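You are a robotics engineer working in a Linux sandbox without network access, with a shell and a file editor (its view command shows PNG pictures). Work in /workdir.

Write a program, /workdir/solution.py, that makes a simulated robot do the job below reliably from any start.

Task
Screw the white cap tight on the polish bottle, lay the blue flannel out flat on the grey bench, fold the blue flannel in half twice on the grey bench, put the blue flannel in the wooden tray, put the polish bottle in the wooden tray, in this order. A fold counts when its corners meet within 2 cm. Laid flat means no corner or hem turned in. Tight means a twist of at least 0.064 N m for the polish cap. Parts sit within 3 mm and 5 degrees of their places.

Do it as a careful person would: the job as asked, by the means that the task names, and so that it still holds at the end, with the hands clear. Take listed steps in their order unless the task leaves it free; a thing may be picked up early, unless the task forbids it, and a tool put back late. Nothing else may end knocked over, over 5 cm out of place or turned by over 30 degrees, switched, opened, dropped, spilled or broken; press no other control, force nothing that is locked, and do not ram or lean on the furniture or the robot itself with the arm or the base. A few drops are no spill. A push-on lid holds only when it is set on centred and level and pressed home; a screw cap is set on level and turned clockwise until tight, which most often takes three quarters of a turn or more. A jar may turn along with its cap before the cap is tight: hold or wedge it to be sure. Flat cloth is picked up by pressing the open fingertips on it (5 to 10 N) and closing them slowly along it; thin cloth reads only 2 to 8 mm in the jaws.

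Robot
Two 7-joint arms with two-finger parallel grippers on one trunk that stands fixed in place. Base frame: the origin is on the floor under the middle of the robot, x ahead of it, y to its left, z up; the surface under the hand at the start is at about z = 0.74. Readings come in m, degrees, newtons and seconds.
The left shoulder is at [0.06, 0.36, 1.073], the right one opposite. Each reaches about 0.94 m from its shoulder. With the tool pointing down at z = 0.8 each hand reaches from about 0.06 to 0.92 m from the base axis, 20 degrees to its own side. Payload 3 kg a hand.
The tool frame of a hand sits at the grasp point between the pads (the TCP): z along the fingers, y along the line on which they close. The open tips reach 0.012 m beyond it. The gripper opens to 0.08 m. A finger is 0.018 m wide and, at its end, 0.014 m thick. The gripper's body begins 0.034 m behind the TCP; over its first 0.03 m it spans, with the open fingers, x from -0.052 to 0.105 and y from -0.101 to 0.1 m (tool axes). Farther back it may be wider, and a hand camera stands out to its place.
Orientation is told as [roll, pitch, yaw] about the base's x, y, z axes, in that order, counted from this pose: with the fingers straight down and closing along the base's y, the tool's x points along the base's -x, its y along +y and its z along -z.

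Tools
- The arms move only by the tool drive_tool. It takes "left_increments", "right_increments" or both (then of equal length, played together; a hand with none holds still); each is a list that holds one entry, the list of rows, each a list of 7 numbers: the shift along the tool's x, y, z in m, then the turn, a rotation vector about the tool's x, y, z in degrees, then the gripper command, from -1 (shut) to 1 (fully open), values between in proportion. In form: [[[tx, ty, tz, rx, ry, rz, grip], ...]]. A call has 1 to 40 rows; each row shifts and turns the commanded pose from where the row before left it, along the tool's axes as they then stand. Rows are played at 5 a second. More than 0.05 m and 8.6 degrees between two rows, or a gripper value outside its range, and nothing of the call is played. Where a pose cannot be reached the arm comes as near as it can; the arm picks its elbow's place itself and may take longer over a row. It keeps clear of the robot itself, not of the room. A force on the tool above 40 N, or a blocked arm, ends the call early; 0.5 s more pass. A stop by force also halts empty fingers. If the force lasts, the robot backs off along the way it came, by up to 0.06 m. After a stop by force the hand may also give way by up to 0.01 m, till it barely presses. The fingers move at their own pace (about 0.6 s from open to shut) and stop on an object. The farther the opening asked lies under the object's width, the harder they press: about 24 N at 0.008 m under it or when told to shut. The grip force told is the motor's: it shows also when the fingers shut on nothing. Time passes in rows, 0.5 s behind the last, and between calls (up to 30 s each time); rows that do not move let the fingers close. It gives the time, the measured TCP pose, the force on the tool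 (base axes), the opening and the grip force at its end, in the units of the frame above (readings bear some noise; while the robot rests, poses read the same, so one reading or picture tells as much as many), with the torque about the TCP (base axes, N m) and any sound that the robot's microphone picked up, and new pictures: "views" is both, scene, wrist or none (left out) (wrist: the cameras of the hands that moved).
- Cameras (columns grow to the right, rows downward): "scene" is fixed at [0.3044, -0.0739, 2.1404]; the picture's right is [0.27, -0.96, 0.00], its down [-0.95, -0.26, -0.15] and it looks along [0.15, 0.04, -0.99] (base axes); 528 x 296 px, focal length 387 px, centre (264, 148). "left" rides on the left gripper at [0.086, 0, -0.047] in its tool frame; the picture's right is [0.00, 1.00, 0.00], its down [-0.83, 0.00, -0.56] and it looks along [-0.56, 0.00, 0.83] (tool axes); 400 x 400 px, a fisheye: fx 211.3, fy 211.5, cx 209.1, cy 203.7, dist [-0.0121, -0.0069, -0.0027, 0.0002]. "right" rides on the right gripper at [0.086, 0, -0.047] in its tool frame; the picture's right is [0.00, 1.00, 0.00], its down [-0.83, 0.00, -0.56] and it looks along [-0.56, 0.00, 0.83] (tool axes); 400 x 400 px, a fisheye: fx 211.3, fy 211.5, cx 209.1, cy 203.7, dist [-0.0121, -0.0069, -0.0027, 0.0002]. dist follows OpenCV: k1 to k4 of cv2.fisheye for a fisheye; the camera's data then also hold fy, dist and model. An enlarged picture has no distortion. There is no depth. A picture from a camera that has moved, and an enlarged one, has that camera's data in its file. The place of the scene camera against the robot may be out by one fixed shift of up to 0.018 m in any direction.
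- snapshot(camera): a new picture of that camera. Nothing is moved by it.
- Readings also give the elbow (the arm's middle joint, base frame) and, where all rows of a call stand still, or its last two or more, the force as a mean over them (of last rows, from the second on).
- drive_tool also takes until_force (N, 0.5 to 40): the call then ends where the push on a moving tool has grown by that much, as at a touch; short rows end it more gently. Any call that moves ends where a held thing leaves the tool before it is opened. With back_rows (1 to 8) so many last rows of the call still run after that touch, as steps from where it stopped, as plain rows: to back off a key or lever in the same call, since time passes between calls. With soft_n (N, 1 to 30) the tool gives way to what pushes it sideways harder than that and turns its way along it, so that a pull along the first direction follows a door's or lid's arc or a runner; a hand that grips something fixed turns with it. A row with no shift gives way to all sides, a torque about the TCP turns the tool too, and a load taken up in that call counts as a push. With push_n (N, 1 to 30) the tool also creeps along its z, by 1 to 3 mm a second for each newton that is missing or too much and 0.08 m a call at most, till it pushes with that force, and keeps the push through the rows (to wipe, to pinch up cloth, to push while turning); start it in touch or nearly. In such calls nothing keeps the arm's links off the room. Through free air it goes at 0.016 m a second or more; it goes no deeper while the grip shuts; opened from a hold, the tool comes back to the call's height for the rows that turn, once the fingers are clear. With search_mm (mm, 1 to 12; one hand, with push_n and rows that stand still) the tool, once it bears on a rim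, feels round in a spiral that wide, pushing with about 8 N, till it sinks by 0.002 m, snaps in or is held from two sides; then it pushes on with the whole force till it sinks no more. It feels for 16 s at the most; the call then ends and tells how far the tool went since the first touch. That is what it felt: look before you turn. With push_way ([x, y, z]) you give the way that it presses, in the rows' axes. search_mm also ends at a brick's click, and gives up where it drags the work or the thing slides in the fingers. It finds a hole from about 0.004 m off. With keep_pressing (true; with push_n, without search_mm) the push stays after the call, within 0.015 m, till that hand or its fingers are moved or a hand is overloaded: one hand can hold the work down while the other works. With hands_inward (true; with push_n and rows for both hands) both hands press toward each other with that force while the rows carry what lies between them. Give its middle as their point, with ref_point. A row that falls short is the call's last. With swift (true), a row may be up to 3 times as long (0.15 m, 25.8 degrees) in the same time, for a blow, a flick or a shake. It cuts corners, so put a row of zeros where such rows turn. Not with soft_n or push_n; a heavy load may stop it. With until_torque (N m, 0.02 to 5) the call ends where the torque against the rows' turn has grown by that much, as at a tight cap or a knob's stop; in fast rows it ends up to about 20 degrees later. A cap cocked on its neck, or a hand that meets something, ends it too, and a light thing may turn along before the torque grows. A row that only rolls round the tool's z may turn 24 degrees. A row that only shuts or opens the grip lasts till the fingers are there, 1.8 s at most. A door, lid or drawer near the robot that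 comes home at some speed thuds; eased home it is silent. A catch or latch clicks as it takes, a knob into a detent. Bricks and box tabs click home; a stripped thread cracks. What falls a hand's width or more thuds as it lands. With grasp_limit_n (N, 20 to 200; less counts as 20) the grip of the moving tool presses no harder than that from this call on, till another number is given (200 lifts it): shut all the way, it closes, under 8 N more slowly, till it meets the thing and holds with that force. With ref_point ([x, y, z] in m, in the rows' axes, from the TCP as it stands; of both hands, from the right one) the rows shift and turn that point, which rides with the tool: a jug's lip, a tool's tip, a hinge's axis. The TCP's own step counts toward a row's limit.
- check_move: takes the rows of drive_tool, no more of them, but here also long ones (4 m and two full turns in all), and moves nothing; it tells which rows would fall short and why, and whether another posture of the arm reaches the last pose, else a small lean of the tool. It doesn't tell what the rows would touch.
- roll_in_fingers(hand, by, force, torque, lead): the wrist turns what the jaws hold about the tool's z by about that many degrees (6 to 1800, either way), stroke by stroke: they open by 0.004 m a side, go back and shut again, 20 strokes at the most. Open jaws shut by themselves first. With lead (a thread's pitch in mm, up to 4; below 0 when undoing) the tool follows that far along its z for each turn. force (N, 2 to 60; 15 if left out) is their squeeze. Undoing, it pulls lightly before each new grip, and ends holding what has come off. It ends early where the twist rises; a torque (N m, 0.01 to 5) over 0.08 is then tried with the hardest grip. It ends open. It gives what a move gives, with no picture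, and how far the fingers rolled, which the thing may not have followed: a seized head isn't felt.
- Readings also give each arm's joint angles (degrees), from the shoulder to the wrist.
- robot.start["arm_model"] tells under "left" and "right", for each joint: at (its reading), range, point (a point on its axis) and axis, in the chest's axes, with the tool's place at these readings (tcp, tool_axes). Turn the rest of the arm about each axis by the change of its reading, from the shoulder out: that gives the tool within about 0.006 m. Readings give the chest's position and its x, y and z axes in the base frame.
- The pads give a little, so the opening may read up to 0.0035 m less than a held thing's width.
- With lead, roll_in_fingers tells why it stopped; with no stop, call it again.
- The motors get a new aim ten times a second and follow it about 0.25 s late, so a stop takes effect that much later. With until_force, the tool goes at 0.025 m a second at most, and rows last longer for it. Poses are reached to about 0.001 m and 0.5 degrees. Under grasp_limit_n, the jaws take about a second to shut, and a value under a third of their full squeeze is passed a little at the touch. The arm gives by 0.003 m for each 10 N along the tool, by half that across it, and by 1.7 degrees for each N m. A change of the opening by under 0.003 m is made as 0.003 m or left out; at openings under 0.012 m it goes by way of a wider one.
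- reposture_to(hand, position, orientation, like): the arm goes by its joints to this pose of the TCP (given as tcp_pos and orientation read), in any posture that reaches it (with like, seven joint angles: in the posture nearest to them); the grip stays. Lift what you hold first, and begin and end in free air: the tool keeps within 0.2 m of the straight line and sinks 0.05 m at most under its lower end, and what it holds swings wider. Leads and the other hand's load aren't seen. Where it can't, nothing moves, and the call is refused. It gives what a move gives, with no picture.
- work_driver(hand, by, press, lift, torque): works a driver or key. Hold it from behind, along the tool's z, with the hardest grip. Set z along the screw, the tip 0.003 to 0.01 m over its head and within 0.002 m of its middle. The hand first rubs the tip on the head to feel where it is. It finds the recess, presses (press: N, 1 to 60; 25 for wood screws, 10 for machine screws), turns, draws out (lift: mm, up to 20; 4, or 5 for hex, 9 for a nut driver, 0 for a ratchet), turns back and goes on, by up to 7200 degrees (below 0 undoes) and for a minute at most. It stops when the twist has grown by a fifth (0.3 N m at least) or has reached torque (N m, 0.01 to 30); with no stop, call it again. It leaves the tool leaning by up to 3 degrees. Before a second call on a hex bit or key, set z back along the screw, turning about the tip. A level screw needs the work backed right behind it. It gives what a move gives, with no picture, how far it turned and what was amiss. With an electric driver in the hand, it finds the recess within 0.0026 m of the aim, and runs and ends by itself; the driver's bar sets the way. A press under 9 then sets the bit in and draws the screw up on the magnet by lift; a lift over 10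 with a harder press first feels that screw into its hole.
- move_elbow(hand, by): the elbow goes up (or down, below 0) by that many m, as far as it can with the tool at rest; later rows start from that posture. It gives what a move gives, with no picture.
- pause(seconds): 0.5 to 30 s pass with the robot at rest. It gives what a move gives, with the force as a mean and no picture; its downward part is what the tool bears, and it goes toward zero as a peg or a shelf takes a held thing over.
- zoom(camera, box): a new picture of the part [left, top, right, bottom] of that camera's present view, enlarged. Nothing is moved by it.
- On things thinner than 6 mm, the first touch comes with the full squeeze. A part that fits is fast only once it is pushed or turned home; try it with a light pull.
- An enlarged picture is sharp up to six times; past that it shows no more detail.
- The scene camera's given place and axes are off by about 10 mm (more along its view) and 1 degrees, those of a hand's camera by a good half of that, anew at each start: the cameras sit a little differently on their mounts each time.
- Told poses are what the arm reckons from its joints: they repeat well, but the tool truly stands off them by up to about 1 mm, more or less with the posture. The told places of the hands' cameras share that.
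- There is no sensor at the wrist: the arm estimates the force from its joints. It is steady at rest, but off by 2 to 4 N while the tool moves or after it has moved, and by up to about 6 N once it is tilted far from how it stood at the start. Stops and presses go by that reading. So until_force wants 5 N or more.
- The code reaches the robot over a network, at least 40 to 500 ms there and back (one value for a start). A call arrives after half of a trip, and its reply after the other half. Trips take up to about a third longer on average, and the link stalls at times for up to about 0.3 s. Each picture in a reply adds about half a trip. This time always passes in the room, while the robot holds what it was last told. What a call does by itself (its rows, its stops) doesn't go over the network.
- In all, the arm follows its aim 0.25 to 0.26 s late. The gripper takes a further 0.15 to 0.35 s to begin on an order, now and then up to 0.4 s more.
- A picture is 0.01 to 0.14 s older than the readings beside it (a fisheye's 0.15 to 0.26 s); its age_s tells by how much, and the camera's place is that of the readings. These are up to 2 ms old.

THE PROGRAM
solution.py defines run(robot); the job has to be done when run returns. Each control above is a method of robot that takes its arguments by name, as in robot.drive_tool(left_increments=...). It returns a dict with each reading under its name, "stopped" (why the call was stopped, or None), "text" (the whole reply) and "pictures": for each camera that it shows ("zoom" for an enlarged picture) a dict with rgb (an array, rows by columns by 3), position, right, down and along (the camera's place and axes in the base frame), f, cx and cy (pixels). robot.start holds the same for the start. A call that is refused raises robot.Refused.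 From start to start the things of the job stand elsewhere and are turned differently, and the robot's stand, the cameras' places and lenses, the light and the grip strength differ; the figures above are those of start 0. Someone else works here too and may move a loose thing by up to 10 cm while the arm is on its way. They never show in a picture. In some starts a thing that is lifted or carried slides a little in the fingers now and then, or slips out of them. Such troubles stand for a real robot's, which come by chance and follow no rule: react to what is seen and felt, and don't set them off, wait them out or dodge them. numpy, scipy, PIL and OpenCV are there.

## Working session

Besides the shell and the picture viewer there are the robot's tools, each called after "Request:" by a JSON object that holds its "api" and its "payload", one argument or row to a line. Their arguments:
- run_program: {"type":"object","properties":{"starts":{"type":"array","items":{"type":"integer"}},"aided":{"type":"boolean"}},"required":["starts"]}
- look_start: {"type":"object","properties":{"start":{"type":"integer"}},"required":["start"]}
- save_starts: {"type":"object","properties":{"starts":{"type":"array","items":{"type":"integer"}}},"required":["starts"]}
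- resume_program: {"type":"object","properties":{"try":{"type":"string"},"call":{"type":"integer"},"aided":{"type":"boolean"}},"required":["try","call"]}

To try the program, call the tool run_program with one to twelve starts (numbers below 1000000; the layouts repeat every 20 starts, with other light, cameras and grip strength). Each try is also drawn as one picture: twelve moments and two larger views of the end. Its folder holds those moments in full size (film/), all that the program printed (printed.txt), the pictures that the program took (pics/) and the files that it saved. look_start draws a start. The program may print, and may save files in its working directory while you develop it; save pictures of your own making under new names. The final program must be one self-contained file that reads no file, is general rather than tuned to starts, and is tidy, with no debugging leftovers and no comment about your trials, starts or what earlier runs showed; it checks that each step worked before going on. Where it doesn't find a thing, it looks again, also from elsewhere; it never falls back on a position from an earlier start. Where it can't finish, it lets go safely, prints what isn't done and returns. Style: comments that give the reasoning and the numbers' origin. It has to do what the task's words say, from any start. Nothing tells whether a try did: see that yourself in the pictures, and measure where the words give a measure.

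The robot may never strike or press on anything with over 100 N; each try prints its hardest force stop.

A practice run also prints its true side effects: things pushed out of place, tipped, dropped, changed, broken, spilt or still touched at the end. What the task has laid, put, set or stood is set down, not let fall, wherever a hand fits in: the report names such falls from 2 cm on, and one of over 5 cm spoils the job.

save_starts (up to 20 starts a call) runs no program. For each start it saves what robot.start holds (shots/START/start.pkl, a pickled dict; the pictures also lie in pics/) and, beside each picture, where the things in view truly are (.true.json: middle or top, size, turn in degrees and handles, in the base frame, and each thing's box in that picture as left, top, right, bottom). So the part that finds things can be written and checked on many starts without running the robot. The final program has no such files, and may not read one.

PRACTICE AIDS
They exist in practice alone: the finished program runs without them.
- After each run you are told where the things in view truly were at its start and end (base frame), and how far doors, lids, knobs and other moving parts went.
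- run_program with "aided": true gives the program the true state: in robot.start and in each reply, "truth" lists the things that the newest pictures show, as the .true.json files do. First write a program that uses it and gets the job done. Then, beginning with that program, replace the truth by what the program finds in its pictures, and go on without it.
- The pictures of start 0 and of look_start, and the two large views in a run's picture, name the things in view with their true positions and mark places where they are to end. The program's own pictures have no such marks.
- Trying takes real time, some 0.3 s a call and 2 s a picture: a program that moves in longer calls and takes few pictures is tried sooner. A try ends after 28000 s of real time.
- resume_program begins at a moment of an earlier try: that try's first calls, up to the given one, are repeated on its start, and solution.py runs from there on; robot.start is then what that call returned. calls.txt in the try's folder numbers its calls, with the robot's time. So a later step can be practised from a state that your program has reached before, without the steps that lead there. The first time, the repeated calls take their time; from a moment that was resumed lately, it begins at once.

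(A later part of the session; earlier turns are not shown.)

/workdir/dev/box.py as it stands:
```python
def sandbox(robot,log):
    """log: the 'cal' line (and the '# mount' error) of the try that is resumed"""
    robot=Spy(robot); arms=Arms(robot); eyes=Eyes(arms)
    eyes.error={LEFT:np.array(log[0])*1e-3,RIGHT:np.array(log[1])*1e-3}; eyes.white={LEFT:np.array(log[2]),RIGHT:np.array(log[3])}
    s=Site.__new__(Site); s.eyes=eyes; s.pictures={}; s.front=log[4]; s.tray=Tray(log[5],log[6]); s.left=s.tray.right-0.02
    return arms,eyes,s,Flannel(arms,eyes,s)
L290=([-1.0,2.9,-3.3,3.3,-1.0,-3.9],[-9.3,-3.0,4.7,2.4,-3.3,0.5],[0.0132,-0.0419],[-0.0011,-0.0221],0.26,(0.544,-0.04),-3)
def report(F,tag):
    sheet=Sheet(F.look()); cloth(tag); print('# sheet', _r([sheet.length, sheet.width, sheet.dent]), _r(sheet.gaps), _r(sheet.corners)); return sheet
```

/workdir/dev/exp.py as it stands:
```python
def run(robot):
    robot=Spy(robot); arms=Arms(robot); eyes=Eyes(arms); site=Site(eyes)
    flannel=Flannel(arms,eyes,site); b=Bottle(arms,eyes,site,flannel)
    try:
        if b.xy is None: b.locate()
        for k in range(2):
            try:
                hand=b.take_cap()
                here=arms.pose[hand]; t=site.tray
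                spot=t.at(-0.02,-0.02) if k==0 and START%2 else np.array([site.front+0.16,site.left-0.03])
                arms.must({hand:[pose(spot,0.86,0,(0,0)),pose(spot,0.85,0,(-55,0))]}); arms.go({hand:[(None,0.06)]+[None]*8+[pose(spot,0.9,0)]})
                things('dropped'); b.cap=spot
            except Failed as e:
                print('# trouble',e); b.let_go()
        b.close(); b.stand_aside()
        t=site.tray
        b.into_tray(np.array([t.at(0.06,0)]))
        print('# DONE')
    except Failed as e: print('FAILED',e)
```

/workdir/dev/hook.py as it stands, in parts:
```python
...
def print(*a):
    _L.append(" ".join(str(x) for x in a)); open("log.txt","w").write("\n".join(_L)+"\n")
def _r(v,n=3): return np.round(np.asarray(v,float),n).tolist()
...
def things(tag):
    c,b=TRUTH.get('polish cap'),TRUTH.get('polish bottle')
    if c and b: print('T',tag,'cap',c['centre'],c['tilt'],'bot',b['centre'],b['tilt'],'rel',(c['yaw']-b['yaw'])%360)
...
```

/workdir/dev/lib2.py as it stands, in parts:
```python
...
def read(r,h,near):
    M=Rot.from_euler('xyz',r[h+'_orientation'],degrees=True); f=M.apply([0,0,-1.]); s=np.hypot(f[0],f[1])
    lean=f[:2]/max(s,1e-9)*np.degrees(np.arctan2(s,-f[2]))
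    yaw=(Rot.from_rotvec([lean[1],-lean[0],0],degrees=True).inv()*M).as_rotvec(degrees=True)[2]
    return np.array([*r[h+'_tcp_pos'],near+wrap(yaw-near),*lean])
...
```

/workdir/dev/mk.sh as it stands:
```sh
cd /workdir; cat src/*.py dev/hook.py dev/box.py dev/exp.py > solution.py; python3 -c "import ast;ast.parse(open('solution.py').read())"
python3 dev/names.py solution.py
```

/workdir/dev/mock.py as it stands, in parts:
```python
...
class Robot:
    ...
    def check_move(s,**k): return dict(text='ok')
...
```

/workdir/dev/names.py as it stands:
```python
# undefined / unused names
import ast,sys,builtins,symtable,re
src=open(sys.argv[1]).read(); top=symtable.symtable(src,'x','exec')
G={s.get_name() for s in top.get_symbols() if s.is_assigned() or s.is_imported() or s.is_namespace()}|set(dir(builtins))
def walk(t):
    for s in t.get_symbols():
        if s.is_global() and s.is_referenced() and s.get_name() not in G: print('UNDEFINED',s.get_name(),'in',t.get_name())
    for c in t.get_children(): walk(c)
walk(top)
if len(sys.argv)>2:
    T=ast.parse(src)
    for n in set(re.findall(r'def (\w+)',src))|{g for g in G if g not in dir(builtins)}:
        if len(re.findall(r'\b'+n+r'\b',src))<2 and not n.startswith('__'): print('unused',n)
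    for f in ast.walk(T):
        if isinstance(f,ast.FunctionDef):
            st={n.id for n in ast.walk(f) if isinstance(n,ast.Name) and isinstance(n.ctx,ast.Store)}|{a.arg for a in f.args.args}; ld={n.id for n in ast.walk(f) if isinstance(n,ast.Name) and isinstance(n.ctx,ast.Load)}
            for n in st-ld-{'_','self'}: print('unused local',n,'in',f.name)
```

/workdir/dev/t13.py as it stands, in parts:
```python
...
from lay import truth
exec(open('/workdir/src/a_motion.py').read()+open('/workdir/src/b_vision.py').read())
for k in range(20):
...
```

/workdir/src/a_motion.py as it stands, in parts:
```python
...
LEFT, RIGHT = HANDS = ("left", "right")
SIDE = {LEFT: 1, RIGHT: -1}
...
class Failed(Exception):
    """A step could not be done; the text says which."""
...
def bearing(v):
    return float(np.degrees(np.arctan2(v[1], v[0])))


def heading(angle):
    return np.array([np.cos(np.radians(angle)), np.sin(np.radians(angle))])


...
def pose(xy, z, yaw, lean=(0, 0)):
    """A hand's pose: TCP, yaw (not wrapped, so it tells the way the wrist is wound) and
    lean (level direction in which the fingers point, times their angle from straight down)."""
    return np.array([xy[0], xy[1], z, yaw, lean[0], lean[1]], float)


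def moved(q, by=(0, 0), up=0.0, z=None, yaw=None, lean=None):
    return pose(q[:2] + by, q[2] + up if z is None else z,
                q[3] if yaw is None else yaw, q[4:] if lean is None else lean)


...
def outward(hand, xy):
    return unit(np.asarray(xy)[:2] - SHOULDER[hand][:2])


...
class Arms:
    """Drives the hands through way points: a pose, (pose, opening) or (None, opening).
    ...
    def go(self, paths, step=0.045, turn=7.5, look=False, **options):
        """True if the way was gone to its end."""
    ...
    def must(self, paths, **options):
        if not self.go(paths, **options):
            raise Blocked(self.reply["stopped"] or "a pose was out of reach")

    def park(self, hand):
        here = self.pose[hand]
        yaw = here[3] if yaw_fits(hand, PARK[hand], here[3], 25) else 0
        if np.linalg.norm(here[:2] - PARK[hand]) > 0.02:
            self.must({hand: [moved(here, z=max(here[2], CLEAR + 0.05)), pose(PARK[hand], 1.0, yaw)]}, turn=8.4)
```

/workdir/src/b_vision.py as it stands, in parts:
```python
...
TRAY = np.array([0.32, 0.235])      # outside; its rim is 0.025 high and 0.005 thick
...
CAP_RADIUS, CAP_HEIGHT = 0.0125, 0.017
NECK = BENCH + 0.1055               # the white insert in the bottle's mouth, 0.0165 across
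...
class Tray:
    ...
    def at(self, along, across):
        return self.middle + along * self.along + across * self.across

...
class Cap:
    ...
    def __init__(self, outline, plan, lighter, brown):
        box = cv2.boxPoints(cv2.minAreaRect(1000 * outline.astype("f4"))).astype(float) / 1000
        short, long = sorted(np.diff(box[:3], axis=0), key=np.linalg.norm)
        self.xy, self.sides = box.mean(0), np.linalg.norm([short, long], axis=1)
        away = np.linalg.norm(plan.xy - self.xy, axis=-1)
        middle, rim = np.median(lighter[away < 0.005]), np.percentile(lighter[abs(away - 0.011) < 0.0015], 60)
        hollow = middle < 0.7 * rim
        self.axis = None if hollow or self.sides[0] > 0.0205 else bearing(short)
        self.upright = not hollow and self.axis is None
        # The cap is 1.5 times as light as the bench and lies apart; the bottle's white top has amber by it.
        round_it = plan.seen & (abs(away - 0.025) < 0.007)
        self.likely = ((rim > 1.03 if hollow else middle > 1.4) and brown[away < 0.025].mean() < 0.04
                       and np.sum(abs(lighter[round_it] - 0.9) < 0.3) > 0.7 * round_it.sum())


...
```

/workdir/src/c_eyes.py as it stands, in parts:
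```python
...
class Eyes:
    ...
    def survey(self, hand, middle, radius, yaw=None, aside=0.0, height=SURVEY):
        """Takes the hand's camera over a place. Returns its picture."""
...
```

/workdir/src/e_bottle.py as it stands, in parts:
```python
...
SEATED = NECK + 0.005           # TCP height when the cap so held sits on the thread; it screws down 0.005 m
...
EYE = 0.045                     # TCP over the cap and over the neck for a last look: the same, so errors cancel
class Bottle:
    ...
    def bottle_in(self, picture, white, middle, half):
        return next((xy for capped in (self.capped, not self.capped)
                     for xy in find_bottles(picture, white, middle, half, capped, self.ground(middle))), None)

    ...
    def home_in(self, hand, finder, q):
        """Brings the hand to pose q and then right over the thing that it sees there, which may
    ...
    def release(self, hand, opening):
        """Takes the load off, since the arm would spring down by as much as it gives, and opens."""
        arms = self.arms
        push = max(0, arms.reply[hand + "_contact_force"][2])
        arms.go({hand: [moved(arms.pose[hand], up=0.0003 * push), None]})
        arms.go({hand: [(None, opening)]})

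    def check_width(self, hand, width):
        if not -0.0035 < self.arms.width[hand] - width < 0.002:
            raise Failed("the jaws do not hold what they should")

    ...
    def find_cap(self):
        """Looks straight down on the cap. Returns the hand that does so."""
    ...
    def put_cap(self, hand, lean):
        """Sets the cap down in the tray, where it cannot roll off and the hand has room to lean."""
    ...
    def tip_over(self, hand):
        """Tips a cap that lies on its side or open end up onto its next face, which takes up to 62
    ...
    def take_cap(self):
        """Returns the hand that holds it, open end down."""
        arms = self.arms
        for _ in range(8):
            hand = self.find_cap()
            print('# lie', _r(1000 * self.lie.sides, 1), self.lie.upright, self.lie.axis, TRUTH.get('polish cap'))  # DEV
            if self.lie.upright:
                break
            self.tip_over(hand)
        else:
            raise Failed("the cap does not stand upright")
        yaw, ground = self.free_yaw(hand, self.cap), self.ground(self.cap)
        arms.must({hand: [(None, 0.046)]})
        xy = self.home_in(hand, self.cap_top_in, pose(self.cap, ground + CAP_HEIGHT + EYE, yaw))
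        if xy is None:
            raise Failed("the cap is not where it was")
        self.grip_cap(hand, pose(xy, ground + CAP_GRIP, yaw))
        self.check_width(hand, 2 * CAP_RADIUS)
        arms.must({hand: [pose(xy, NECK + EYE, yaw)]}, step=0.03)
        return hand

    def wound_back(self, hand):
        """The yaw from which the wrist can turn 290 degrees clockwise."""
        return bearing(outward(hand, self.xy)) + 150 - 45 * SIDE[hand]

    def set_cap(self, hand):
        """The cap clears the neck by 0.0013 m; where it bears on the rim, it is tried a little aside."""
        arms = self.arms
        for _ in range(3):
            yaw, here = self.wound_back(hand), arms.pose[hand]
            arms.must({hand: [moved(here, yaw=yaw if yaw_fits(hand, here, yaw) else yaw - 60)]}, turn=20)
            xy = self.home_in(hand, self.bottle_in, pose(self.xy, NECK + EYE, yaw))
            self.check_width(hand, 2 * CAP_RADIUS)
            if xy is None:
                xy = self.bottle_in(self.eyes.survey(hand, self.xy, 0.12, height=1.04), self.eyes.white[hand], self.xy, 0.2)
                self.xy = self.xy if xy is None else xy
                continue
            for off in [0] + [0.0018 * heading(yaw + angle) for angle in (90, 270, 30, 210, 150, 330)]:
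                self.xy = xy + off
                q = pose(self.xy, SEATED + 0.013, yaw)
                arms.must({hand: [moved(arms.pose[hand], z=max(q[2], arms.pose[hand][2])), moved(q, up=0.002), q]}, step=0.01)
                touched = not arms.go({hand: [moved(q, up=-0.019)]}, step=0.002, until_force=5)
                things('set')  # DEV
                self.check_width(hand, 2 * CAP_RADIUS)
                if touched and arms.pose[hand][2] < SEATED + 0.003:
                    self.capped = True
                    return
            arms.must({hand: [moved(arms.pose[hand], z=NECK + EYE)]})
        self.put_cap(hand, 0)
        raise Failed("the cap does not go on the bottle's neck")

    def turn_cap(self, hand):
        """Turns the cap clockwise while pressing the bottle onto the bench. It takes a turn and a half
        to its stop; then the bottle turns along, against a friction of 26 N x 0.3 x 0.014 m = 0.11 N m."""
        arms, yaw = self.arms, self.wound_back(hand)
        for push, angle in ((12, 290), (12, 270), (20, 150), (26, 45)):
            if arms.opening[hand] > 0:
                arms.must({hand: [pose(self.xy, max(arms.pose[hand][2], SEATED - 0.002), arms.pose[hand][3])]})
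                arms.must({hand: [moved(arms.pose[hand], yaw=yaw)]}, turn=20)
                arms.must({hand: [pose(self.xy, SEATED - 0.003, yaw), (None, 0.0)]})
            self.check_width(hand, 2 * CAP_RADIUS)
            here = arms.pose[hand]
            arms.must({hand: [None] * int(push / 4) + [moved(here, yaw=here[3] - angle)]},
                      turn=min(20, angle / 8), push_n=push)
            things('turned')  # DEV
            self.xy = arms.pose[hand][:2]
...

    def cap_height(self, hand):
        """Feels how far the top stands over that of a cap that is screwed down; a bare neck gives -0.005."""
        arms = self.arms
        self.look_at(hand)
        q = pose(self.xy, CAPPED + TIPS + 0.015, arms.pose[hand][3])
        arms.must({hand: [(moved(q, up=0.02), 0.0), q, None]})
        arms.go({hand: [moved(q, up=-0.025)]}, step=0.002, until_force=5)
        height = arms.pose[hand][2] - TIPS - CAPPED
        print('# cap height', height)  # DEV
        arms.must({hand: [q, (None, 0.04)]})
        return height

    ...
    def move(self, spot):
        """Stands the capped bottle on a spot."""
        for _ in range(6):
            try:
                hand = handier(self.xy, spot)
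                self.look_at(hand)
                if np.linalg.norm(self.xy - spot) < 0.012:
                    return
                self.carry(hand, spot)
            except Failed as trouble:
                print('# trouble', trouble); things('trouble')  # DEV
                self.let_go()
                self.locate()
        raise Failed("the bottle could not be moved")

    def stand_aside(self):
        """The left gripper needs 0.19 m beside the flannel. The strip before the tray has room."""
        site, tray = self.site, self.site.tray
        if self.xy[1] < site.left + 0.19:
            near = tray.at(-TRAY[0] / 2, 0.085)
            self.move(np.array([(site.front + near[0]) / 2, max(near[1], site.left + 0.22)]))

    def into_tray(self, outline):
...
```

```bash
cd /workdir; cp -r src dev/src_061; cp dev/exp.py dev/exp_cap.py; python3 - <<'E'
import re
p='src/b_vision.py'; s=open(p).read()
s=s.replace("""        self.axis = None if hollow or self.sides[0] > 0.0205 else bearing(short)
""","""        self.axis = None if hollow or self.sides[0] > max(0.0205, 0.86 * self.sides[1]) else bearing(short)
""")
open(p,'w').write(s)
p='src/e_bottle.py'; s=open(p).read()
s=s.replace("""            hand = self.find_cap()
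            print('# lie', _r(1000 * self.lie.sides, 1), self.lie.upright, self.lie.axis, TRUTH.get('polish cap'))  # DEV
            if self.lie.upright:
                break
            self.tip_over(hand)
""","""            hand = self.find_cap()
            print('# lie', _r(1000 * self.lie.sides, 1), self.lie.upright, self.lie.axis, TRUTH.get('polish cap'))  # DEV
            if np.linalg.norm(self.cap - self.xy) < 0.085:      # the gripper's body would meet the bottle
                self.move(max((self.before_tray(y) for y in (-0.08, 0.085)), key=lambda xy: np.linalg.norm(xy - self.cap)))
            elif self.lie.upright:
                break
            else:
                self.tip_over(hand)
""")
s=s.replace("""        arms.must({hand: [pose(xy, NECK + EYE, yaw)]}, step=0.03)
        return hand
""","""        arms.must({hand: [pose(xy, NECK + EYE, yaw)]}, step=0.03)
        self.cap = xy
        return hand
""")
a=s.index("    def wound_back(self, hand):"); b=s.index("    def cap_height(self, hand):")
s=s[:a]+'''    def set_cap(self, hand):
        """The cap clears the neck by 0.001 m; where it bears on the rim, it is tried farther and
        farther aside, on a lattice whose points leave no more than that between them."""
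        arms = self.arms
        # the wrist stays as it was over the cap, so that the arm's own errors cancel too
        twist = arms.pose[hand][3] - bearing(outward(hand, self.cap))
        lattice = sorted(((i + j % 2 / 2, 0.87 * j) for i in range(-2, 3) for j in range(-2, 3)),
                         key=lambda p: np.hypot(p[0], 1.1 * p[1]))[:19]
        for _ in range(3):
            yaw = bearing(outward(hand, self.xy)) + twist
            xy = self.home_in(hand, self.bottle_in, pose(self.xy, NECK + EYE, yaw))
            self.check_width(hand, 2 * CAP_RADIUS)
            if xy is None:
                xy = self.bottle_in(self.eyes.survey(hand, self.xy, 0.12, height=1.04), self.eyes.white[hand], self.xy, 0.2)
                self.xy = self.xy if xy is None else xy
                continue
            for ahead, aside in 0.0018 * np.array(lattice):
                self.xy = xy + ahead * heading(yaw) + aside * heading(yaw + 90)
                q = pose(self.xy, SEATED + 0.013, yaw)
                arms.must({hand: [moved(arms.pose[hand], z=max(q[2], arms.pose[hand][2])), moved(q, up=0.002), q]}, step=0.01)
                touched = not arms.go({hand: [moved(q, up=-0.019)]}, step=0.002, until_force=5)
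                things('set')  # DEV
                self.check_width(hand, 2 * CAP_RADIUS)
                if not touched:
                    break
                if arms.pose[hand][2] < SEATED + 0.003:
                    self.capped = True
                    return
            arms.must({hand: [moved(arms.pose[hand], z=NECK + EYE)]})
        self.put_cap(hand, 0)
        raise Failed("the cap does not go on the bottle's neck")

    def turn_cap(self, hand):
        """Turns the cap clockwise while pressing the bottle onto the bench. It takes a turn and a half
        to its stop; then the bottle turns along, against a friction of 26 N x 0.3 x 0.014 m = 0.11 N m."""
        arms = self.arms
        yaw = bearing(outward(hand, self.xy)) + 150 - 45 * SIDE[hand]       # from here the wrist has 290 degrees
        strokes = [(12, 290), (12, 270), (20, 150), (26, 45)]
        if arms.opening[hand] == 0:
            strokes.insert(0, (12, np.clip(arms.pose[hand][3] - yaw + 290, 8, 120)))
        for push, angle in strokes:
            if arms.opening[hand] > 0:
                arms.must({hand: [pose(self.xy, max(arms.pose[hand][2], SEATED - 0.002), arms.pose[hand][3])]})
                arms.must({hand: [moved(arms.pose[hand], yaw=yaw)]}, turn=20)
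                arms.must({hand: [pose(self.xy, SEATED - 0.003, yaw), (None, 0.0)]})
            self.check_width(hand, 2 * CAP_RADIUS)
            here = arms.pose[hand]
            arms.must({hand: [None] * int(push / 4) + [moved(here, yaw=here[3] - angle)]},
                      turn=min(20, angle / 8), push_n=push)
            things('turned')  # DEV
            self.xy = arms.pose[hand][:2]
            self.release(hand, 0.04)

'''+s[b:]
s=s.replace('''        site, tray = self.site, self.site.tray
        if self.xy[1] < site.left + 0.19:
            near = tray.at(-TRAY[0] / 2, 0.085)
            self.move(np.array([(site.front + near[0]) / 2, max(near[1], site.left + 0.22)]))
''','''        if self.xy[1] < self.site.left + 0.19:
            self.move(np.maximum(self.before_tray(0.085), (0, self.site.left + 0.22)))
''')
s=s.replace('''    def stand_aside(self):
        """The left gripper needs 0.19 m beside the flannel. The strip before the tray has room."""''','''    def before_tray(self, across):
        """A spot on the free strip between the tray and the bench's edge."""
        near = self.site.tray.at(-TRAY[0] / 2, across)
        return np.array([(self.site.front + near[0]) / 2, near[1]])

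    def stand_aside(self):
        """The left gripper needs 0.19 m beside the flannel."""''')
s=s.replace('"""Stands the capped bottle on a spot."""','"""Stands the bottle on a spot."""')
open(p,'w').write(s)
E
grep -n "def find_cap" -A20 src/e_bottle.py | head -3; python3 -c "
import numpy as np
print(sorted(((i + j % 2 / 2, 0.87 * j) for i in range(-2, 3) for j in range(-2, 3)),key=lambda p: np.hypot(p[0], 1.1 * p[1]))[:19])"
```

```text
115:    def find_cap(self):
116-        """Looks straight down on the cap. Returns the hand that does so."""
117-        for _ in range(5):
[(0.0, 0.0), (-1.0, 0.0), (1.0, 0.0), (-0.5, -0.87), (-0.5, 0.87), (0.5, -0.87), (0.5, 0.87), (-1.5, -0.87), (-1.5, 0.87), (1.5, -0.87), (1.5, 0.87), (0.0, -1.74), (0.0, 1.74), (-2.0, 0.0), (2.0, 0.0), (-1.0, -1.74), (-1.0, 1.74), (1.0, -1.74), (1.0, 1.74)]
```

```bash
cd /workdir; cat > dev/exp.py <<'E'
def run(robot):
    arms=Arms(robot)
    arms.park(LEFT)
    for yaw0 in (90,-90):
        arms.must({RIGHT:[pose((0.42,-0.36),1.0,yaw0*0.5),pose((0.42,-0.36),0.95,yaw0)]})
        for front in (0.26,0.31,0.41):
            for psi in (-30,0,30):
                out=[]
                for y in (-0.1,-0.2,-0.3,-0.4,-0.5):
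                    s=''
                    for lean in (50,65,80):
                        w=heading(psi); xy=np.array([front-0.018,y])
                        path=[pose(xy+(0.06,0),0.88,yaw0+psi,30*w),pose(xy-0.035*w,0.80,yaw0+psi,lean*w),pose(xy-0.035*w,0.745,yaw0+psi,lean*w),pose(xy,0.745,yaw0+psi,lean*w)]
                        rows=arms.rows({RIGHT:path},0.1,20)
                        t=robot.check_move(right_increments=[rows[RIGHT][:40]])['text']
                        ok='short' not in t
                        s+='+' if ok else ('j' if 'joint' in t else 't' if 'trunk' in t or 'itself' in t or 'meet' in t else '-')
                        if not ok and y==-0.3 and psi==0: print('   ',t[:250])
                    out.append(s)
                print('#',yaw0,front,psi,out)
E
sh dev/mk.sh
```

```text
(no output)
```

Request:
{"api": "run_program", "payload": {
  "starts": [290]
}}

```text
start 290: the program ran to its end; ended at 66 s after 273 calls; force stops 0; side effects: none; picture: runs/062_start290/film.png
truly, at the start (base frame, m): polish bottle middle [0.317, 0.033, 0.792], turned -2.0 degrees; polish cap middle [0.322, -0.068, 0.748], turned -65.0 degrees; blue flannel middle [0.526, -0.468, 0.763], its own corners [[0.434, -0.427, 0.75], [0.52, -0.465, 0.741], [0.678, -0.508, 0.741], [0.493, -0.341, 0.741]], 29% lying open; grey bench top [0.695, 0.068, 0.74], turned -90.0 degrees; care tray top [0.544, -0.04, 0.745], turned -93.0 degrees; white power plug middle [0.413, 0.131, 0.745], turned -168.0 degrees; black power plug middle [0.463, 0.138, 0.745], turned -170.0 degrees; orange patch plug middle [0.363, 0.172, 0.746], turned -160.0 degrees; wooden tray middle [0.544, -0.04, 0.752], turned -93.0 degrees; white power lead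 middle [0.413, 0.24, 0.742]; blue patch plug middle [0.313, 0.255, 0.746], turned -162.0 degrees; orange patch lead middle [0.363, 0.275, 0.743]; black power lead middle [0.463, 0.29, 0.742]
truly, at the end (base frame, m): polish bottle middle [0.317, 0.033, 0.792], turned -2.0 degrees; polish cap middle [0.322, -0.068, 0.748], turned -65.0 degrees; blue flannel middle [0.526, -0.468, 0.763], its own corners [[0.434, -0.427, 0.75], [0.52, -0.465, 0.741], [0.678, -0.508, 0.741], [0.493, -0.341, 0.741]], 29% lying open; grey bench top [0.695, 0.068, 0.74], turned -90.0 degrees; care tray top [0.544, -0.04, 0.745], turned -93.0 degrees; blue patch plug middle [0.313, 0.615, 0.746], turned -162.0 degrees; orange patch lead middle [0.363, 0.595, 0.743]; orange patch plug middle [0.363, 0.698, 0.746], turned -160.0 degrees; black power lead middle [0.413, 0.58, 0.742]; white power lead middle [0.463, 0.63, 0.742]; orange patch plug middle [0.363, 0.492, 0.746], turned -160.0 degrees; black power plug middle [0.413, 0.732, 0.745], turned -170.0 degrees; white power plug middle [0.463, 0.521, 0.745], turned -168.0 degrees; white power plug middle [0.463, 0.739, 0.745], turned -167.0 degrees; blue patch lead middle [0.313, 0.435, 0.743]; black power plug middle [0.413, 0.428, 0.745], turned -170.0 degrees
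```

```bash
cd /workdir; cat runs/062_start290/log.txt | cut -c1-260; ls runs/054_start290/ | head -80 | tr '\n' ' '
```

```text
# 90 0.26 -30 ['ttt', 'ttt', 'tjt', 'jjj', 'jjj']
    right hand would fall short: row 1, 2, 3, 4, 5, 6 (row 1: the arm would meet the robot's body; short by 0.016 m and 3.0 degrees; no clear posture reaches the last pose from here)
    right hand would fall short: row 1, 2, 3, 4, 5, 6 (row 1: the arm would meet the robot's body; short by 0.016 m and 3.0 degrees; no clear posture reaches the last pose from here)
    right hand would fall short: row 1, 2, 3, 4, 5, 6, 7 (row 1: the arm would meet the robot's body; short by 0.016 m and 3.0 degrees; no clear posture reaches the last pose from here)
# 90 0.26 0 ['ttt', 'jjt', 'ttt', 'ttt', 'jjj']
# 90 0.26 30 ['ttt', 'jjj', 'jjj', 'jjj', '+tj']
# 90 0.31 -30 ['ttt', 'ttt', 'jtt', 'jtj', 'ttt']
    right hand would fall short: row 3, 4, 5, 6, 7 (row 3: joint 4 at its end (1 is at the shoulder); short by 0.015 m and 6.0 degrees; no clear posture reaches the last pose from here; it does with the tool turned by [0.0, 15.0, 0.0] degrees about the b
    right hand would fall short: row 3, 4, 5, 6, 7, 8 (row 3: joint 4 at its end (1 is at the shoulder); short by 0.009 m and 5.0 degrees; no clear posture reaches the last pose from here; it does with the tool turned by [0.0, 30.0, 0.0] degrees about th
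    right hand would fall short: row 3, 4, 5, 6, 7, 8, 9 (row 3: the arm would meet the robot's body; short by 0.011 m and 8.0 degrees; no clear posture reaches the last pose from here)
# 90 0.31 0 ['ttt', 'ttt', 'jjt', 'jjj', 'jjj']
# 90 0.31 30 ['ttt', 'ttt', 'jjj', 'jjj', '+jj']
# 90 0.41 -30 ['+++', '+++', '+++', '++t', 'jjj']
    right hand would fall short: row 4, 5, 6 (row 4: the arm would meet the robot's body; short by 0.023 m and 4.0 degrees; another posture of the arm reaches the last pose)
    right hand would fall short: row 4, 5, 6 (row 4: joint 5 at its end (1 is at the shoulder); short by 0.05 m and 16.0 degrees; no clear posture reaches the last pose from here; it does with the tool turned by [-6.0, 0.0, -14.0] degrees about the base 
    right hand would fall short: row 4, 5, 6, 7 (row 4: joint 5 at its end (1 is at the shoulder); short by 0.025 m and 11.0 degrees; no clear posture reaches the last pose from here; it does with the tool turned by [-3.0, 0.0, -15.0] degrees about the b
# 90 0.41 0 ['++t', '++t', 'tjj', 'jjj', 'ttt']
# 90 0.41 30 ['jjj', 'jjj', 'ttt', 'jtt', '+++']
# -90 0.26 -30 ['jjj', 'jjj', 'jjj', 'jjj', 'jjj']
    right hand would fall short: row 1, 2, 3, 4, 5, 6 (row 1: joint 4 at its end (1 is at the shoulder); short by 0.006 m and 1.0 degrees; no clear posture reaches the last pose from here)
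    right hand would fall short: row 1, 2, 3, 4, 5, 6 (row 1: joint 4 at its end (1 is at the shoulder); short by 0.006 m and 1.0 degrees; no clear posture reaches the last pose from here)
    right hand would fall short: row 1, 2, 3, 4, 5, 6, 7 (row 1: joint 4 at its end (1 is at the shoulder); short by 0.006 m and 1.0 degrees; no clear posture reaches the last pose from here)
# -90 0.26 0 ['jjj', 'jjj', 'jjj', 'jjj', 'jjj']
# -90 0.26 30 ['ttt', 'jjj', 'jjj', 'jjj', '++t']
# -90 0.31 -30 ['jjj', 'jjj', 'jjj', 'jjj', 'ttt']
    right hand would fall short: row 3, 4, 5, 6, 7 (row 3: joint 4 at its end (1 is at the shoulder); short by 0.016 m and 6.0 degrees; no clear posture reaches the last pose from here; it does with the tool turned by [0.0, 30.0, 0.0] degrees about the b
    right hand would fall short: row 3, 4, 5, 6, 7, 8 (row 3: joint 4 at its end (1 is at the shoulder); short by 0.01 m and 5.0 degrees; no clear posture reaches the last pose from here; it does with the tool turned by [-9.0, 21.0, -19.0] degrees about 
    right hand would fall short: row 3, 4, 5, 6, 7, 8, 9 (row 3: joint 4 at its end (1 is at the shoulder); short by 0.006 m and 4.0 degrees; no clear posture reaches the last pose from here)
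# -90 0.31 0 ['jtt', 'ttt', 'jjj', 'jjj', 'jtt']
# -90 0.31 30 ['ttj', 'ttt', 'jjj', 'jjj', '+++']
# -90 0.41 -30 ['ttt', 'jjj', '+tt', '+jt', 'jjj']
    right hand would fall short: row 4, 5, 6 (row 4: the arm would meet the robot's body; short by 0.025 m and 5.0 degrees; another posture of the arm reaches the last pose)
    right hand would fall short: row 4, 5, 6 (row 4: joint 2, 5 at its end (1 is at the shoulder); short by 0.04 m and 12.0 degrees; no clear posture reaches the last pose from here; it does with the tool turned by [0.0, 15.0, 0.0] degrees about the base
    right hand would fall short: row 4, 5, 6, 7 (row 4: joint 2, 5 at its end (1 is at the shoulder); short by 0.019 m and 8.0 degrees; no clear posture reaches the last pose from here; it does with the tool turned by [-2.0, 11.0, -10.0] degrees about th
# -90 0.41 0 ['jjt', '+tt', 'tjj', 'jjj', '++t']
# -90 0.41 30 ['jjj', 'jjj', '++t', '+++', '+++']
c001_right.jpg c002_zoom.jpg c008_left.jpg c008_right.jpg c009_left.jpg c009_right.jpg c012_right.jpg c013_zoom.jpg c019_right.jpg c020_zoom.jpg c021_right.jpg c022_left.jpg c028_left.jpg c028_right.jpg c029_left.jpg c029_right.jpg c030_left.jpg c030_right.jpg c031_left.jpg c031_right.jpg c032_left.jpg c032_right.jpg c035_right.jpg c036_zoom.jpg calls.txt film film.png keep.pkl log.txt pics printed.txt solution.py 
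```

View /workdir/runs/062_start290/film.png

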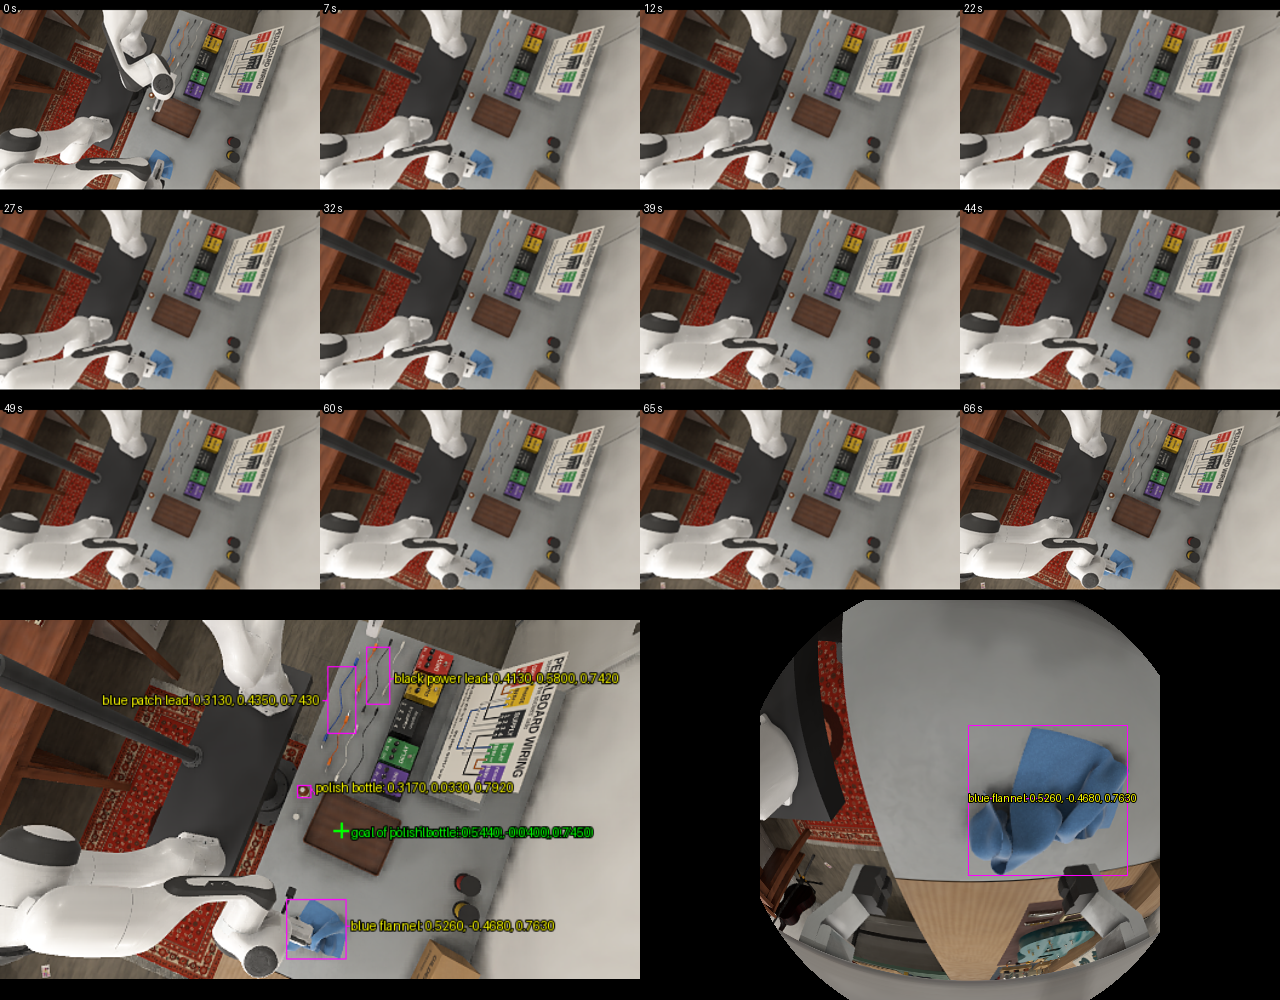

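```bash
cd /workdir; ls runs | sed 's/_start.*//' | uniq | tail -14 | tr '\n' ' '; cat dev/st.py; for r in 054 055 056 057 058 059; do python3 dev/st.py "$r*" '.' '.' | cut -c1-210 | tail -12; done
```

```text
049 050 051 052 053 054 055 056 057 058 059 060 061 062 # compact summary: corner offsets (mm) from their mean, and the largest distance
import sys,glob,re,numpy as np,ast
for f in sorted(glob.glob('/workdir/runs/'+sys.argv[1]+'/log.txt'),key=lambda f:int(f.split('start')[-1].split('/')[0])):
    print('==',f.split('/')[-2]); L=open(f).read().split('\n')
    for i,l in enumerate(L):
        m=re.match(r'S (\w+) (\[\[.*\]\]) (\S+) (\S+)',l)
        if m and re.match(sys.argv[2],m[1]):
            C=np.array(ast.literal_eval(m[2]))*1000; D=np.linalg.norm(C[:,None]-C[None],axis=-1); v=lambda d:'(%d,%d)'%tuple(np.round(d[:2]))
            if float(m[3])>0.7: s='sides %d %d %d %d'%(D[0,1],D[1,2],D[2,3],D[3,0])
            elif D.max()>250: s='0-3 %s 1-2 %s'%(v(C[0]-C[3]),v(C[1]-C[2]))
            else: s=' '.join(v(c-C[3]) for c in C[:3])+' at %s MAX %d'%(v(C[3]),D.max())
            print(' %-7s %s top%d z%s %s'%(m[1],m[3],1000*float(m[4])-740,','.join('%d'%z for z in C[:,2]-739.5),s),*re.findall(r' (w\d+\.\d)',L[i-1]))
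        elif l.startswith(('FAILED',)) or (l.startswith('#') and len(sys.argv)>3 and re.search(sys.argv[3],l)): print(' ',l[:160])
        elif 'out of reach,' in l or 'above 40' in l: print(' ',l[:70], l[l.find('(row'):][:90])
  # spine right
 swept   0.47 top23 z7,12,2,1 0-3 (6,3) 1-2 (0,1) w6.4 w6.1
  # swept [0.358, -0.41] [0.336, -0.219] {'left': 0.0064, 'right': 0.0061}
 carry   0.3 top123 z7,112,102,1 (4,5) (-144,-30) (-143,-32) at (616,-181) MAX 184 w4.3 w6.1
  # target [0.647, -0.374] [0.622, -0.18]
 carry   0.26 top95 z7,84,74,1 (4,5) (-72,-15) (-71,-16) at (616,-181) MAX 110 w4.3 w6.1
  # target [0.649, -0.372] [0.62, -0.178]
 carry   0.25 top44 z9,33,23,1 (3,5) (-41,-10) (-41,-11) at (616,-181) MAX 52 w4.3 w6.1
 opened  0.26 top21 z4,20,21,1 (4,4) (4,1) (-2,-1) at (616,-180) MAX 20 w79.5 w79.5
 wiped   0.26 top20 z3,12,15,1 (5,3) (12,-2) (5,-1) at (687,-194) MAX 16 w79.5 w79.5
 fold2   0.26 top21 z3,12,15,1 (5,3) (12,-2) (4,0) at (687,-194) MAX 16 w79.5
  # sheet [0.16, 0.2, 0.001] [0.004, 0.002, 0.004, 0.001] [[0.543, -0.152], [0.505, -0.353], [0.661, -0.386], [0.699, -0.194]]
  # sheet [0.161, 0.2, 0.001] [0.004, 0.002, 0.004, 0.001] [[0.542, -0.152], [0.504, -0.352], [0.66, -0.386], [0.698, -0.194]]
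 pressed 0.26 top21 z1,2,3,0 (5,3) (14,-2) (5,-1) at (687,-194) MAX 14 w0.0
 patted  0.26 top21 z3,11,12,1 (5,3) (12,-1) (6,0) at (687,-194) MAX 15 w0.0
 fold2   0.26 top21 z3,11,12,1 (5,3) (12,-1) (6,0) at (687,-194) MAX 15 w0.0
  # sheet [0.161, 0.2, 0.001] [0.004, 0.002, 0.004, 0.0] [[0.543, -0.152], [0.504, -0.352], [0.66, -0.386], [0.699, -0.193]]
 slid    0.26 top21 z3,11,11,1 (4,-5) (1,-12) (1,-6) at (586,-346) MAX 15 w79.5
 scoop   0.22 top50 z3,13,11,1 (4,-4) (-1,-8) (-4,1) at (587,-359) MAX 14 w3.8
  # transfer right 0.04897083153235103 [0.512, 0.049]
 half    0.19 top89 z4,12,10,1 (4,-4) (-1,-5) (-3,5) at (588,-239) MAX 12 w3.8
 down    0.23 top48 z13,21,18,6 (3,1) (-1,4) (0,15) at (594,-135) MAX 19 w4.3
 tray    0.26 top33 z12,21,18,6 (4,2) (0,5) (1,17) at (594,-132) MAX 20 w35.4
  # sheet [0.198, 0.158, 0.003] [0.001, 0.001, 0.005, 0.001] [[0.416, 0.039], [0.4, -0.118], [0.598, -0.135], [0.612, 0.024]]
== 056_start290
 fold2   0.26 top21 z3,12,15,1 (5,3) (12,-2) (4,0) at (687,-194) MAX 16 w79.5
  # sheet [0.161, 0.2, 0.001] [0.004, 0.001, 0.004, 0.001] [[0.542, -0.153], [0.504, -0.353], [0.66, -0.386], [0.699, -0.194]]
 slid    0.26 top21 z3,12,15,1 (5,4) (12,1) (4,1) at (546,-203) MAX 16 w79.5
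 scoop   0.24 top52 z34,39,52,17 (3,-13) (10,-14) (4,-15) at (536,-225) MAX 38 w4.6
 half    0.22 top91 z73,77,91,54 (-1,-9) (6,-10) (0,-11) at (545,-112) MAX 38 w4.6
 down    0.24 top50 z32,36,50,15 (0,-8) (7,-10) (1,-11) at (551,29) MAX 36 w4.6
 tray    0.25 top45 z13,16,27,6 (2,16) (15,16) (10,12) at (552,25) MAX 26 w49.9
  # sheet [0.16, 0.198, 0.003] [0.008, 0.01, 0.004, 0.003] [[0.415, 0.035], [0.436, -0.165], [0.603, -0.146], [0.567, 0.047]]
== 057_start290
 fold2   0.26 top21 z3,11,11,1 (4,-5) (1,-12) (1,-6) at (586,-346) MAX 15 w79.5
  # sheet [0.199, 0.161, 0.001] [0.001, 0.003, 0.001, 0.003] [[0.396, -0.193], [0.392, -0.353], [0.588, -0.357], [0.597, -0.195]]
  # variant (0.036, 5, 0, 0.812, 1)
 touch   0.27 top21 z3,11,11,1 (4,-5) (1,-12) (1,-6) at (586,-346) MAX 15 w36.2
 scoop   0.24 top39 z3,12,12,1 (4,-5) (1,-11) (-1,-2) at (585,-331) MAX 15 w7.0
 half    0.23 top79 z3,12,10,1 (3,-4) (-2,-10) (-2,0) at (574,-234) MAX 15 w7.0
 down    0.25 top36 z8,18,18,6 (3,-3) (-1,-7) (0,6) at (583,-125) MAX 13 w7.2
 tray    0.26 top29 z8,18,17,6 (4,-2) (-1,-7) (1,6) at (583,-122) MAX 13 w36.2
  # sheet [0.199, 0.16, 0.004] [0.001, 0.002, 0.001, 0.002] [[0.418, 0.058], [0.39, -0.096], [0.585, -0.13], [0.615, 0.031]]
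== 058_start290
 fold2   0.26 top21 z3,11,11,1 (4,-5) (1,-12) (1,-6) at (586,-346) MAX 15 w79.5
  # sheet [0.199, 0.161, 0.001] [0.001, 0.003, 0.001, 0.003] [[0.395, -0.193], [0.392, -0.353], [0.588, -0.357], [0.596, -0.195]]
  # variant (0.046, 5, 0, 0.812, 1)
 touch   0.27 top21 z3,11,12,1 (4,-5) (1,-12) (1,-6) at (586,-346) MAX 15 w45.5
 scoop   0.22 top63 z3,14,10,1 (4,-4) (0,-9) (6,16) at (588,-331) MAX 26 w3.2
 half    0.2 top87 z3,13,12,1 (4,-4) (0,-8) (6,15) at (591,-227) MAX 23 w3.2
 down    0.23 top57 z9,18,15,6 (4,-2) (2,-2) (18,31) at (598,-126) MAX 36 w3.2
 tray    0.27 top27 z9,19,15,6 (5,-2) (2,-2) (18,30) at (598,-125) MAX 36 w36.2
  # sheet [0.205, 0.163, 0.003] [0.001, 0.003, 0.01, 0.007] [[0.415, 0.033], [0.405, -0.12], [0.615, -0.129], [0.615, 0.044]]
== 059_start290
 fold2   0.26 top21 z3,11,11,1 (4,-5) (1,-12) (1,-6) at (586,-346) MAX 15 w79.5
  # sheet [0.199, 0.161, 0.001] [0.001, 0.003, 0.001, 0.003] [[0.395, -0.193], [0.392, -0.353], [0.588, -0.357], [0.596, -0.195]]
  # variant (0.07, 3, 0, 0.812, 1)
 touch   0.26 top21 z3,11,12,1 (4,-5) (1,-12) (1,-6) at (586,-346) MAX 15 w69.6
 scoop   0.22 top53 z3,13,11,1 (4,-4) (0,-8) (-2,2) at (586,-325) MAX 14 w6.7
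 half    0.19 top92 z3,11,10,1 (4,-4) (0,-8) (-1,2) at (587,-221) MAX 12 w6.7
 down    0.22 top50 z9,19,18,6 (4,-1) (1,-1) (3,12) at (592,-131) MAX 17 w6.7
 tray    0.25 top33 z9,19,18,6 (5,-1) (2,-1) (4,11) at (591,-128) MAX 16 w35.7
  # sheet [0.199, 0.153, 0.005] [0.001, 0.001, 0.001, 0.001] [[0.416, 0.039], [0.399, -0.11], [0.597, -0.131], [0.614, 0.024]]
```

```bash
cd /workdir; tail -42 runs/059_start290/solution.py | cut -c1-220; ls runs/057_start290/*.jpg; grep -v "^S" runs/059_start290/log.txt | cut -c1-150 | sed -n 1,30p
```

```text
    arms.must({RIGHT:[(moved(arms.pose[RIGHT],z=max(arms.pose[RIGHT][2],CLEAR)),0.0),moved(q,z=CLEAR)]},turn=8.4)
    F.press(RIGHT,q); arms.go({RIGHT:[None]*8},push_n=push,look=True); cloth('pressed')
    arms.must({RIGHT:[moved(arms.pose[RIGHT],z=0.84)]},look=True); cloth('patted')
def by_corner(F,sheet,span,tilt,aside):
    arms,tray=F.arms,F.site.tray
    room=TRAY/2-0.005; along=-(room[0]-sheet.length/2-0.018)
    F.slide(sheet,tray.at(along,-TRAY[1]/2-0.04-sheet.width/2),wrap(bearing(tray.along)-bearing(sheet.ahead)))
    sheet=Sheet(F.look()); cloth('slid')
    edge=edge_along(sheet.outline,sheet.middle+(sheet.length/2-aside)*sheet.ahead,sheet.left)
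    end=tray.at(along+sheet.length/2-aside,room[1]-0.012); hand=RIGHT
    edge=F.scoop(hand,edge,-sheet.left,bearing(sheet.ahead),span,tilt)
    here=arms.pose[hand]; held=(edge-here[:2])@sheet.left
    end=pose(end-(span-0.005)*tray.across,0.77,bearing(tray.along)); way=(end-here)[:2]
    arms.must({hand:[moved(here,0.08*way,z=V['zt']),moved(end,-0.55*way,z=V['zt'])]},step=0.012,look=True); cloth('half')
    arms.must({hand:[moved(end,-0.3*way,z=0.785),end]},step=0.012,look=True); cloth('down')
    arms.must({hand:[(None,0.05)]*4+[moved(end,z=CLEAR)]},step=0.02)
    F.middle,F.radius=tray.at(along,0),0.15
def by_spine(F,sheet,span,tilt,follow,zt,tip,out=0.005):
    arms,tray=F.arms,F.site.tray; hand=RIGHT
    room=TRAY/2-0.005; along=-(room[0]-sheet.width/2-0.018) if sheet.width>sheet.length else -(room[0]-sheet.length/2-0.018)
    edge=edge_along(sheet.outline,sheet.middle,sheet.left); inward=-sheet.left
    q=pose(edge+inward*(span/2-out-TIPS*np.sin(np.radians(tilt))),BENCH+TIPS+(span/2+0.014)*np.sin(np.radians(tilt)),bearing(sheet.ahead),inward*tilt)
    arms.must({hand:[(moved(q,z=0.93),span),moved(q,up=0.04),moved(q,up=0.018)]},turn=8.4)
    arms.go({hand:[moved(q,up=-0.008)]},step=0.002,until_force=5,look=True); cloth('touch')
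    here,count=arms.pose[hand],int(span/0.004)
    arms.go({hand:[None]*2+[(moved(here,follow*inward*span/2*max(0,k-2)/count),span*max(0,1-k/count)) for k in range(count+3)]+[None]*2},push_n=7,look=True)
    arms.must({hand:[moved(arms.pose[hand],up=0.02,lean=(0,0))]},look=True); cloth('scoop')
    here=arms.pose[hand]
    end=pose(tray.at(along,room[1]-0.025-(span-out)),0.77,bearing(tray.along)); way=(end-here)[:2]
    arms.must({hand:[moved(here,0.08*way,z=zt),moved(end,-0.55*way,z=zt)]},step=0.012,look=True); cloth('half')
    arms.must({hand:[moved(end,-0.3*way,z=0.785),end]},step=0.012,look=True); cloth('down')
    arms.must({hand:[(moved(end,tip*tray.across*0.02*k/4),0.036*k/4) for k in range(1,5)]+[None]*2+[moved(end,tip*tray.across*0.02,z=CLEAR)]},step=0.02)
    F.middle,F.radius=tray.at(along,0),0.15
def run(robot):
    arms,eyes,site,F=sandbox(robot); n=RUN()
    try:
        F.middle,F.radius=np.array([0.49,-0.27]),0.15
        sheet=report(F,'fold2')
        v={57:(0.036,5,0,0.812,1),58:(0.046,5,0,0.812,1),59:(0.07,3,0,0.812,1)}[n]; print('# variant',v)
        by_spine(F,sheet,*v)
        report(F,'tray')
    except Failed as e: print('FAILED',e)
runs/057_start290/c001_right.jpg
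runs/057_start290/c002_zoom.jpg
runs/057_start290/c004_right.jpg
runs/057_start290/c005_right.jpg
runs/057_start290/c006_right.jpg
runs/057_start290/c007_right.jpg
runs/057_start290/c008_right.jpg
runs/057_start290/c010_right.jpg
runs/057_start290/c011_zoom.jpg
1 survey:629 t270+1.4(2) r[0.492, -0.244, 1.115][0, 0, 87] w79.5 F[1, 1, 0]  
# sheet [0.199, 0.161, 0.001] [0.001, 0.003, 0.001, 0.003] [[0.395, -0.193], [0.392, -0.353], [0.588, -0.357], [0.596, -0.195]]
# variant (0.07, 3, 0, 0.812, 1)
3 by_spine:1236 t274+4.4(4) r[0.493, -0.226, 0.773][-3, 0, -1] w69.6 F[0, 0, 0]  
4 by_spine:1237 t277+2.9(8) r[0.494, -0.223, 0.755][-3, 0, -1] w69.6 F[-1, 0, -2] stopped in row 11 (right hand): the force on the tool changed by as 
5 by_spine:1239 t289+11.6(51) r[0.495, -0.223, 0.755][-3, 0, -1] w7.0 F[0, 2, 7]  
6 by_spine:1240 t290+1.2(7) r[0.493, -0.224, 0.773][0, 0, -1] w6.7 F[0, 0, -2]  
7 by_spine:1243 t293+3.2(19) r[0.501, -0.13, 0.812][0, 0, -3] w6.7 F[0, 0, -2]  
8 by_spine:1244 t296+3.2(21) r[0.507, -0.015, 0.77][0, 0, -3] w6.7 F[0, 0, -1]  
9 by_spine:1245 t300+3.2(14) r[0.51, 0.004, 0.88][0, 0, -3] w35.7 F[1, 1, -2]  
10 survey:629 t302+2.3(4) r[0.532, -0.039, 1.115][0, 0, -3] w35.7 F[0, 0, -2]  
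# sheet [0.199, 0.153, 0.005] [0.001, 0.001, 0.001, 0.001] [[0.416, 0.039], [0.399, -0.11], [0.597, -0.131], [0.614, 0.024]]
```

```bash
cd /workdir; python3 - <<'E'
import cv2,numpy as np
rows=[]
for r in ('057','058','059'):
    rows.append(np.hstack([cv2.resize(cv2.imread(f'runs/{r}_start290/c{n:03d}_right.jpg')[150:370,90:330],(360,330),interpolation=cv2.INTER_CUBIC) for n in (4,5,6,8)]))
cv2.imwrite('dev/m.png',np.vstack(rows))
E
```

```text
(no output)
```

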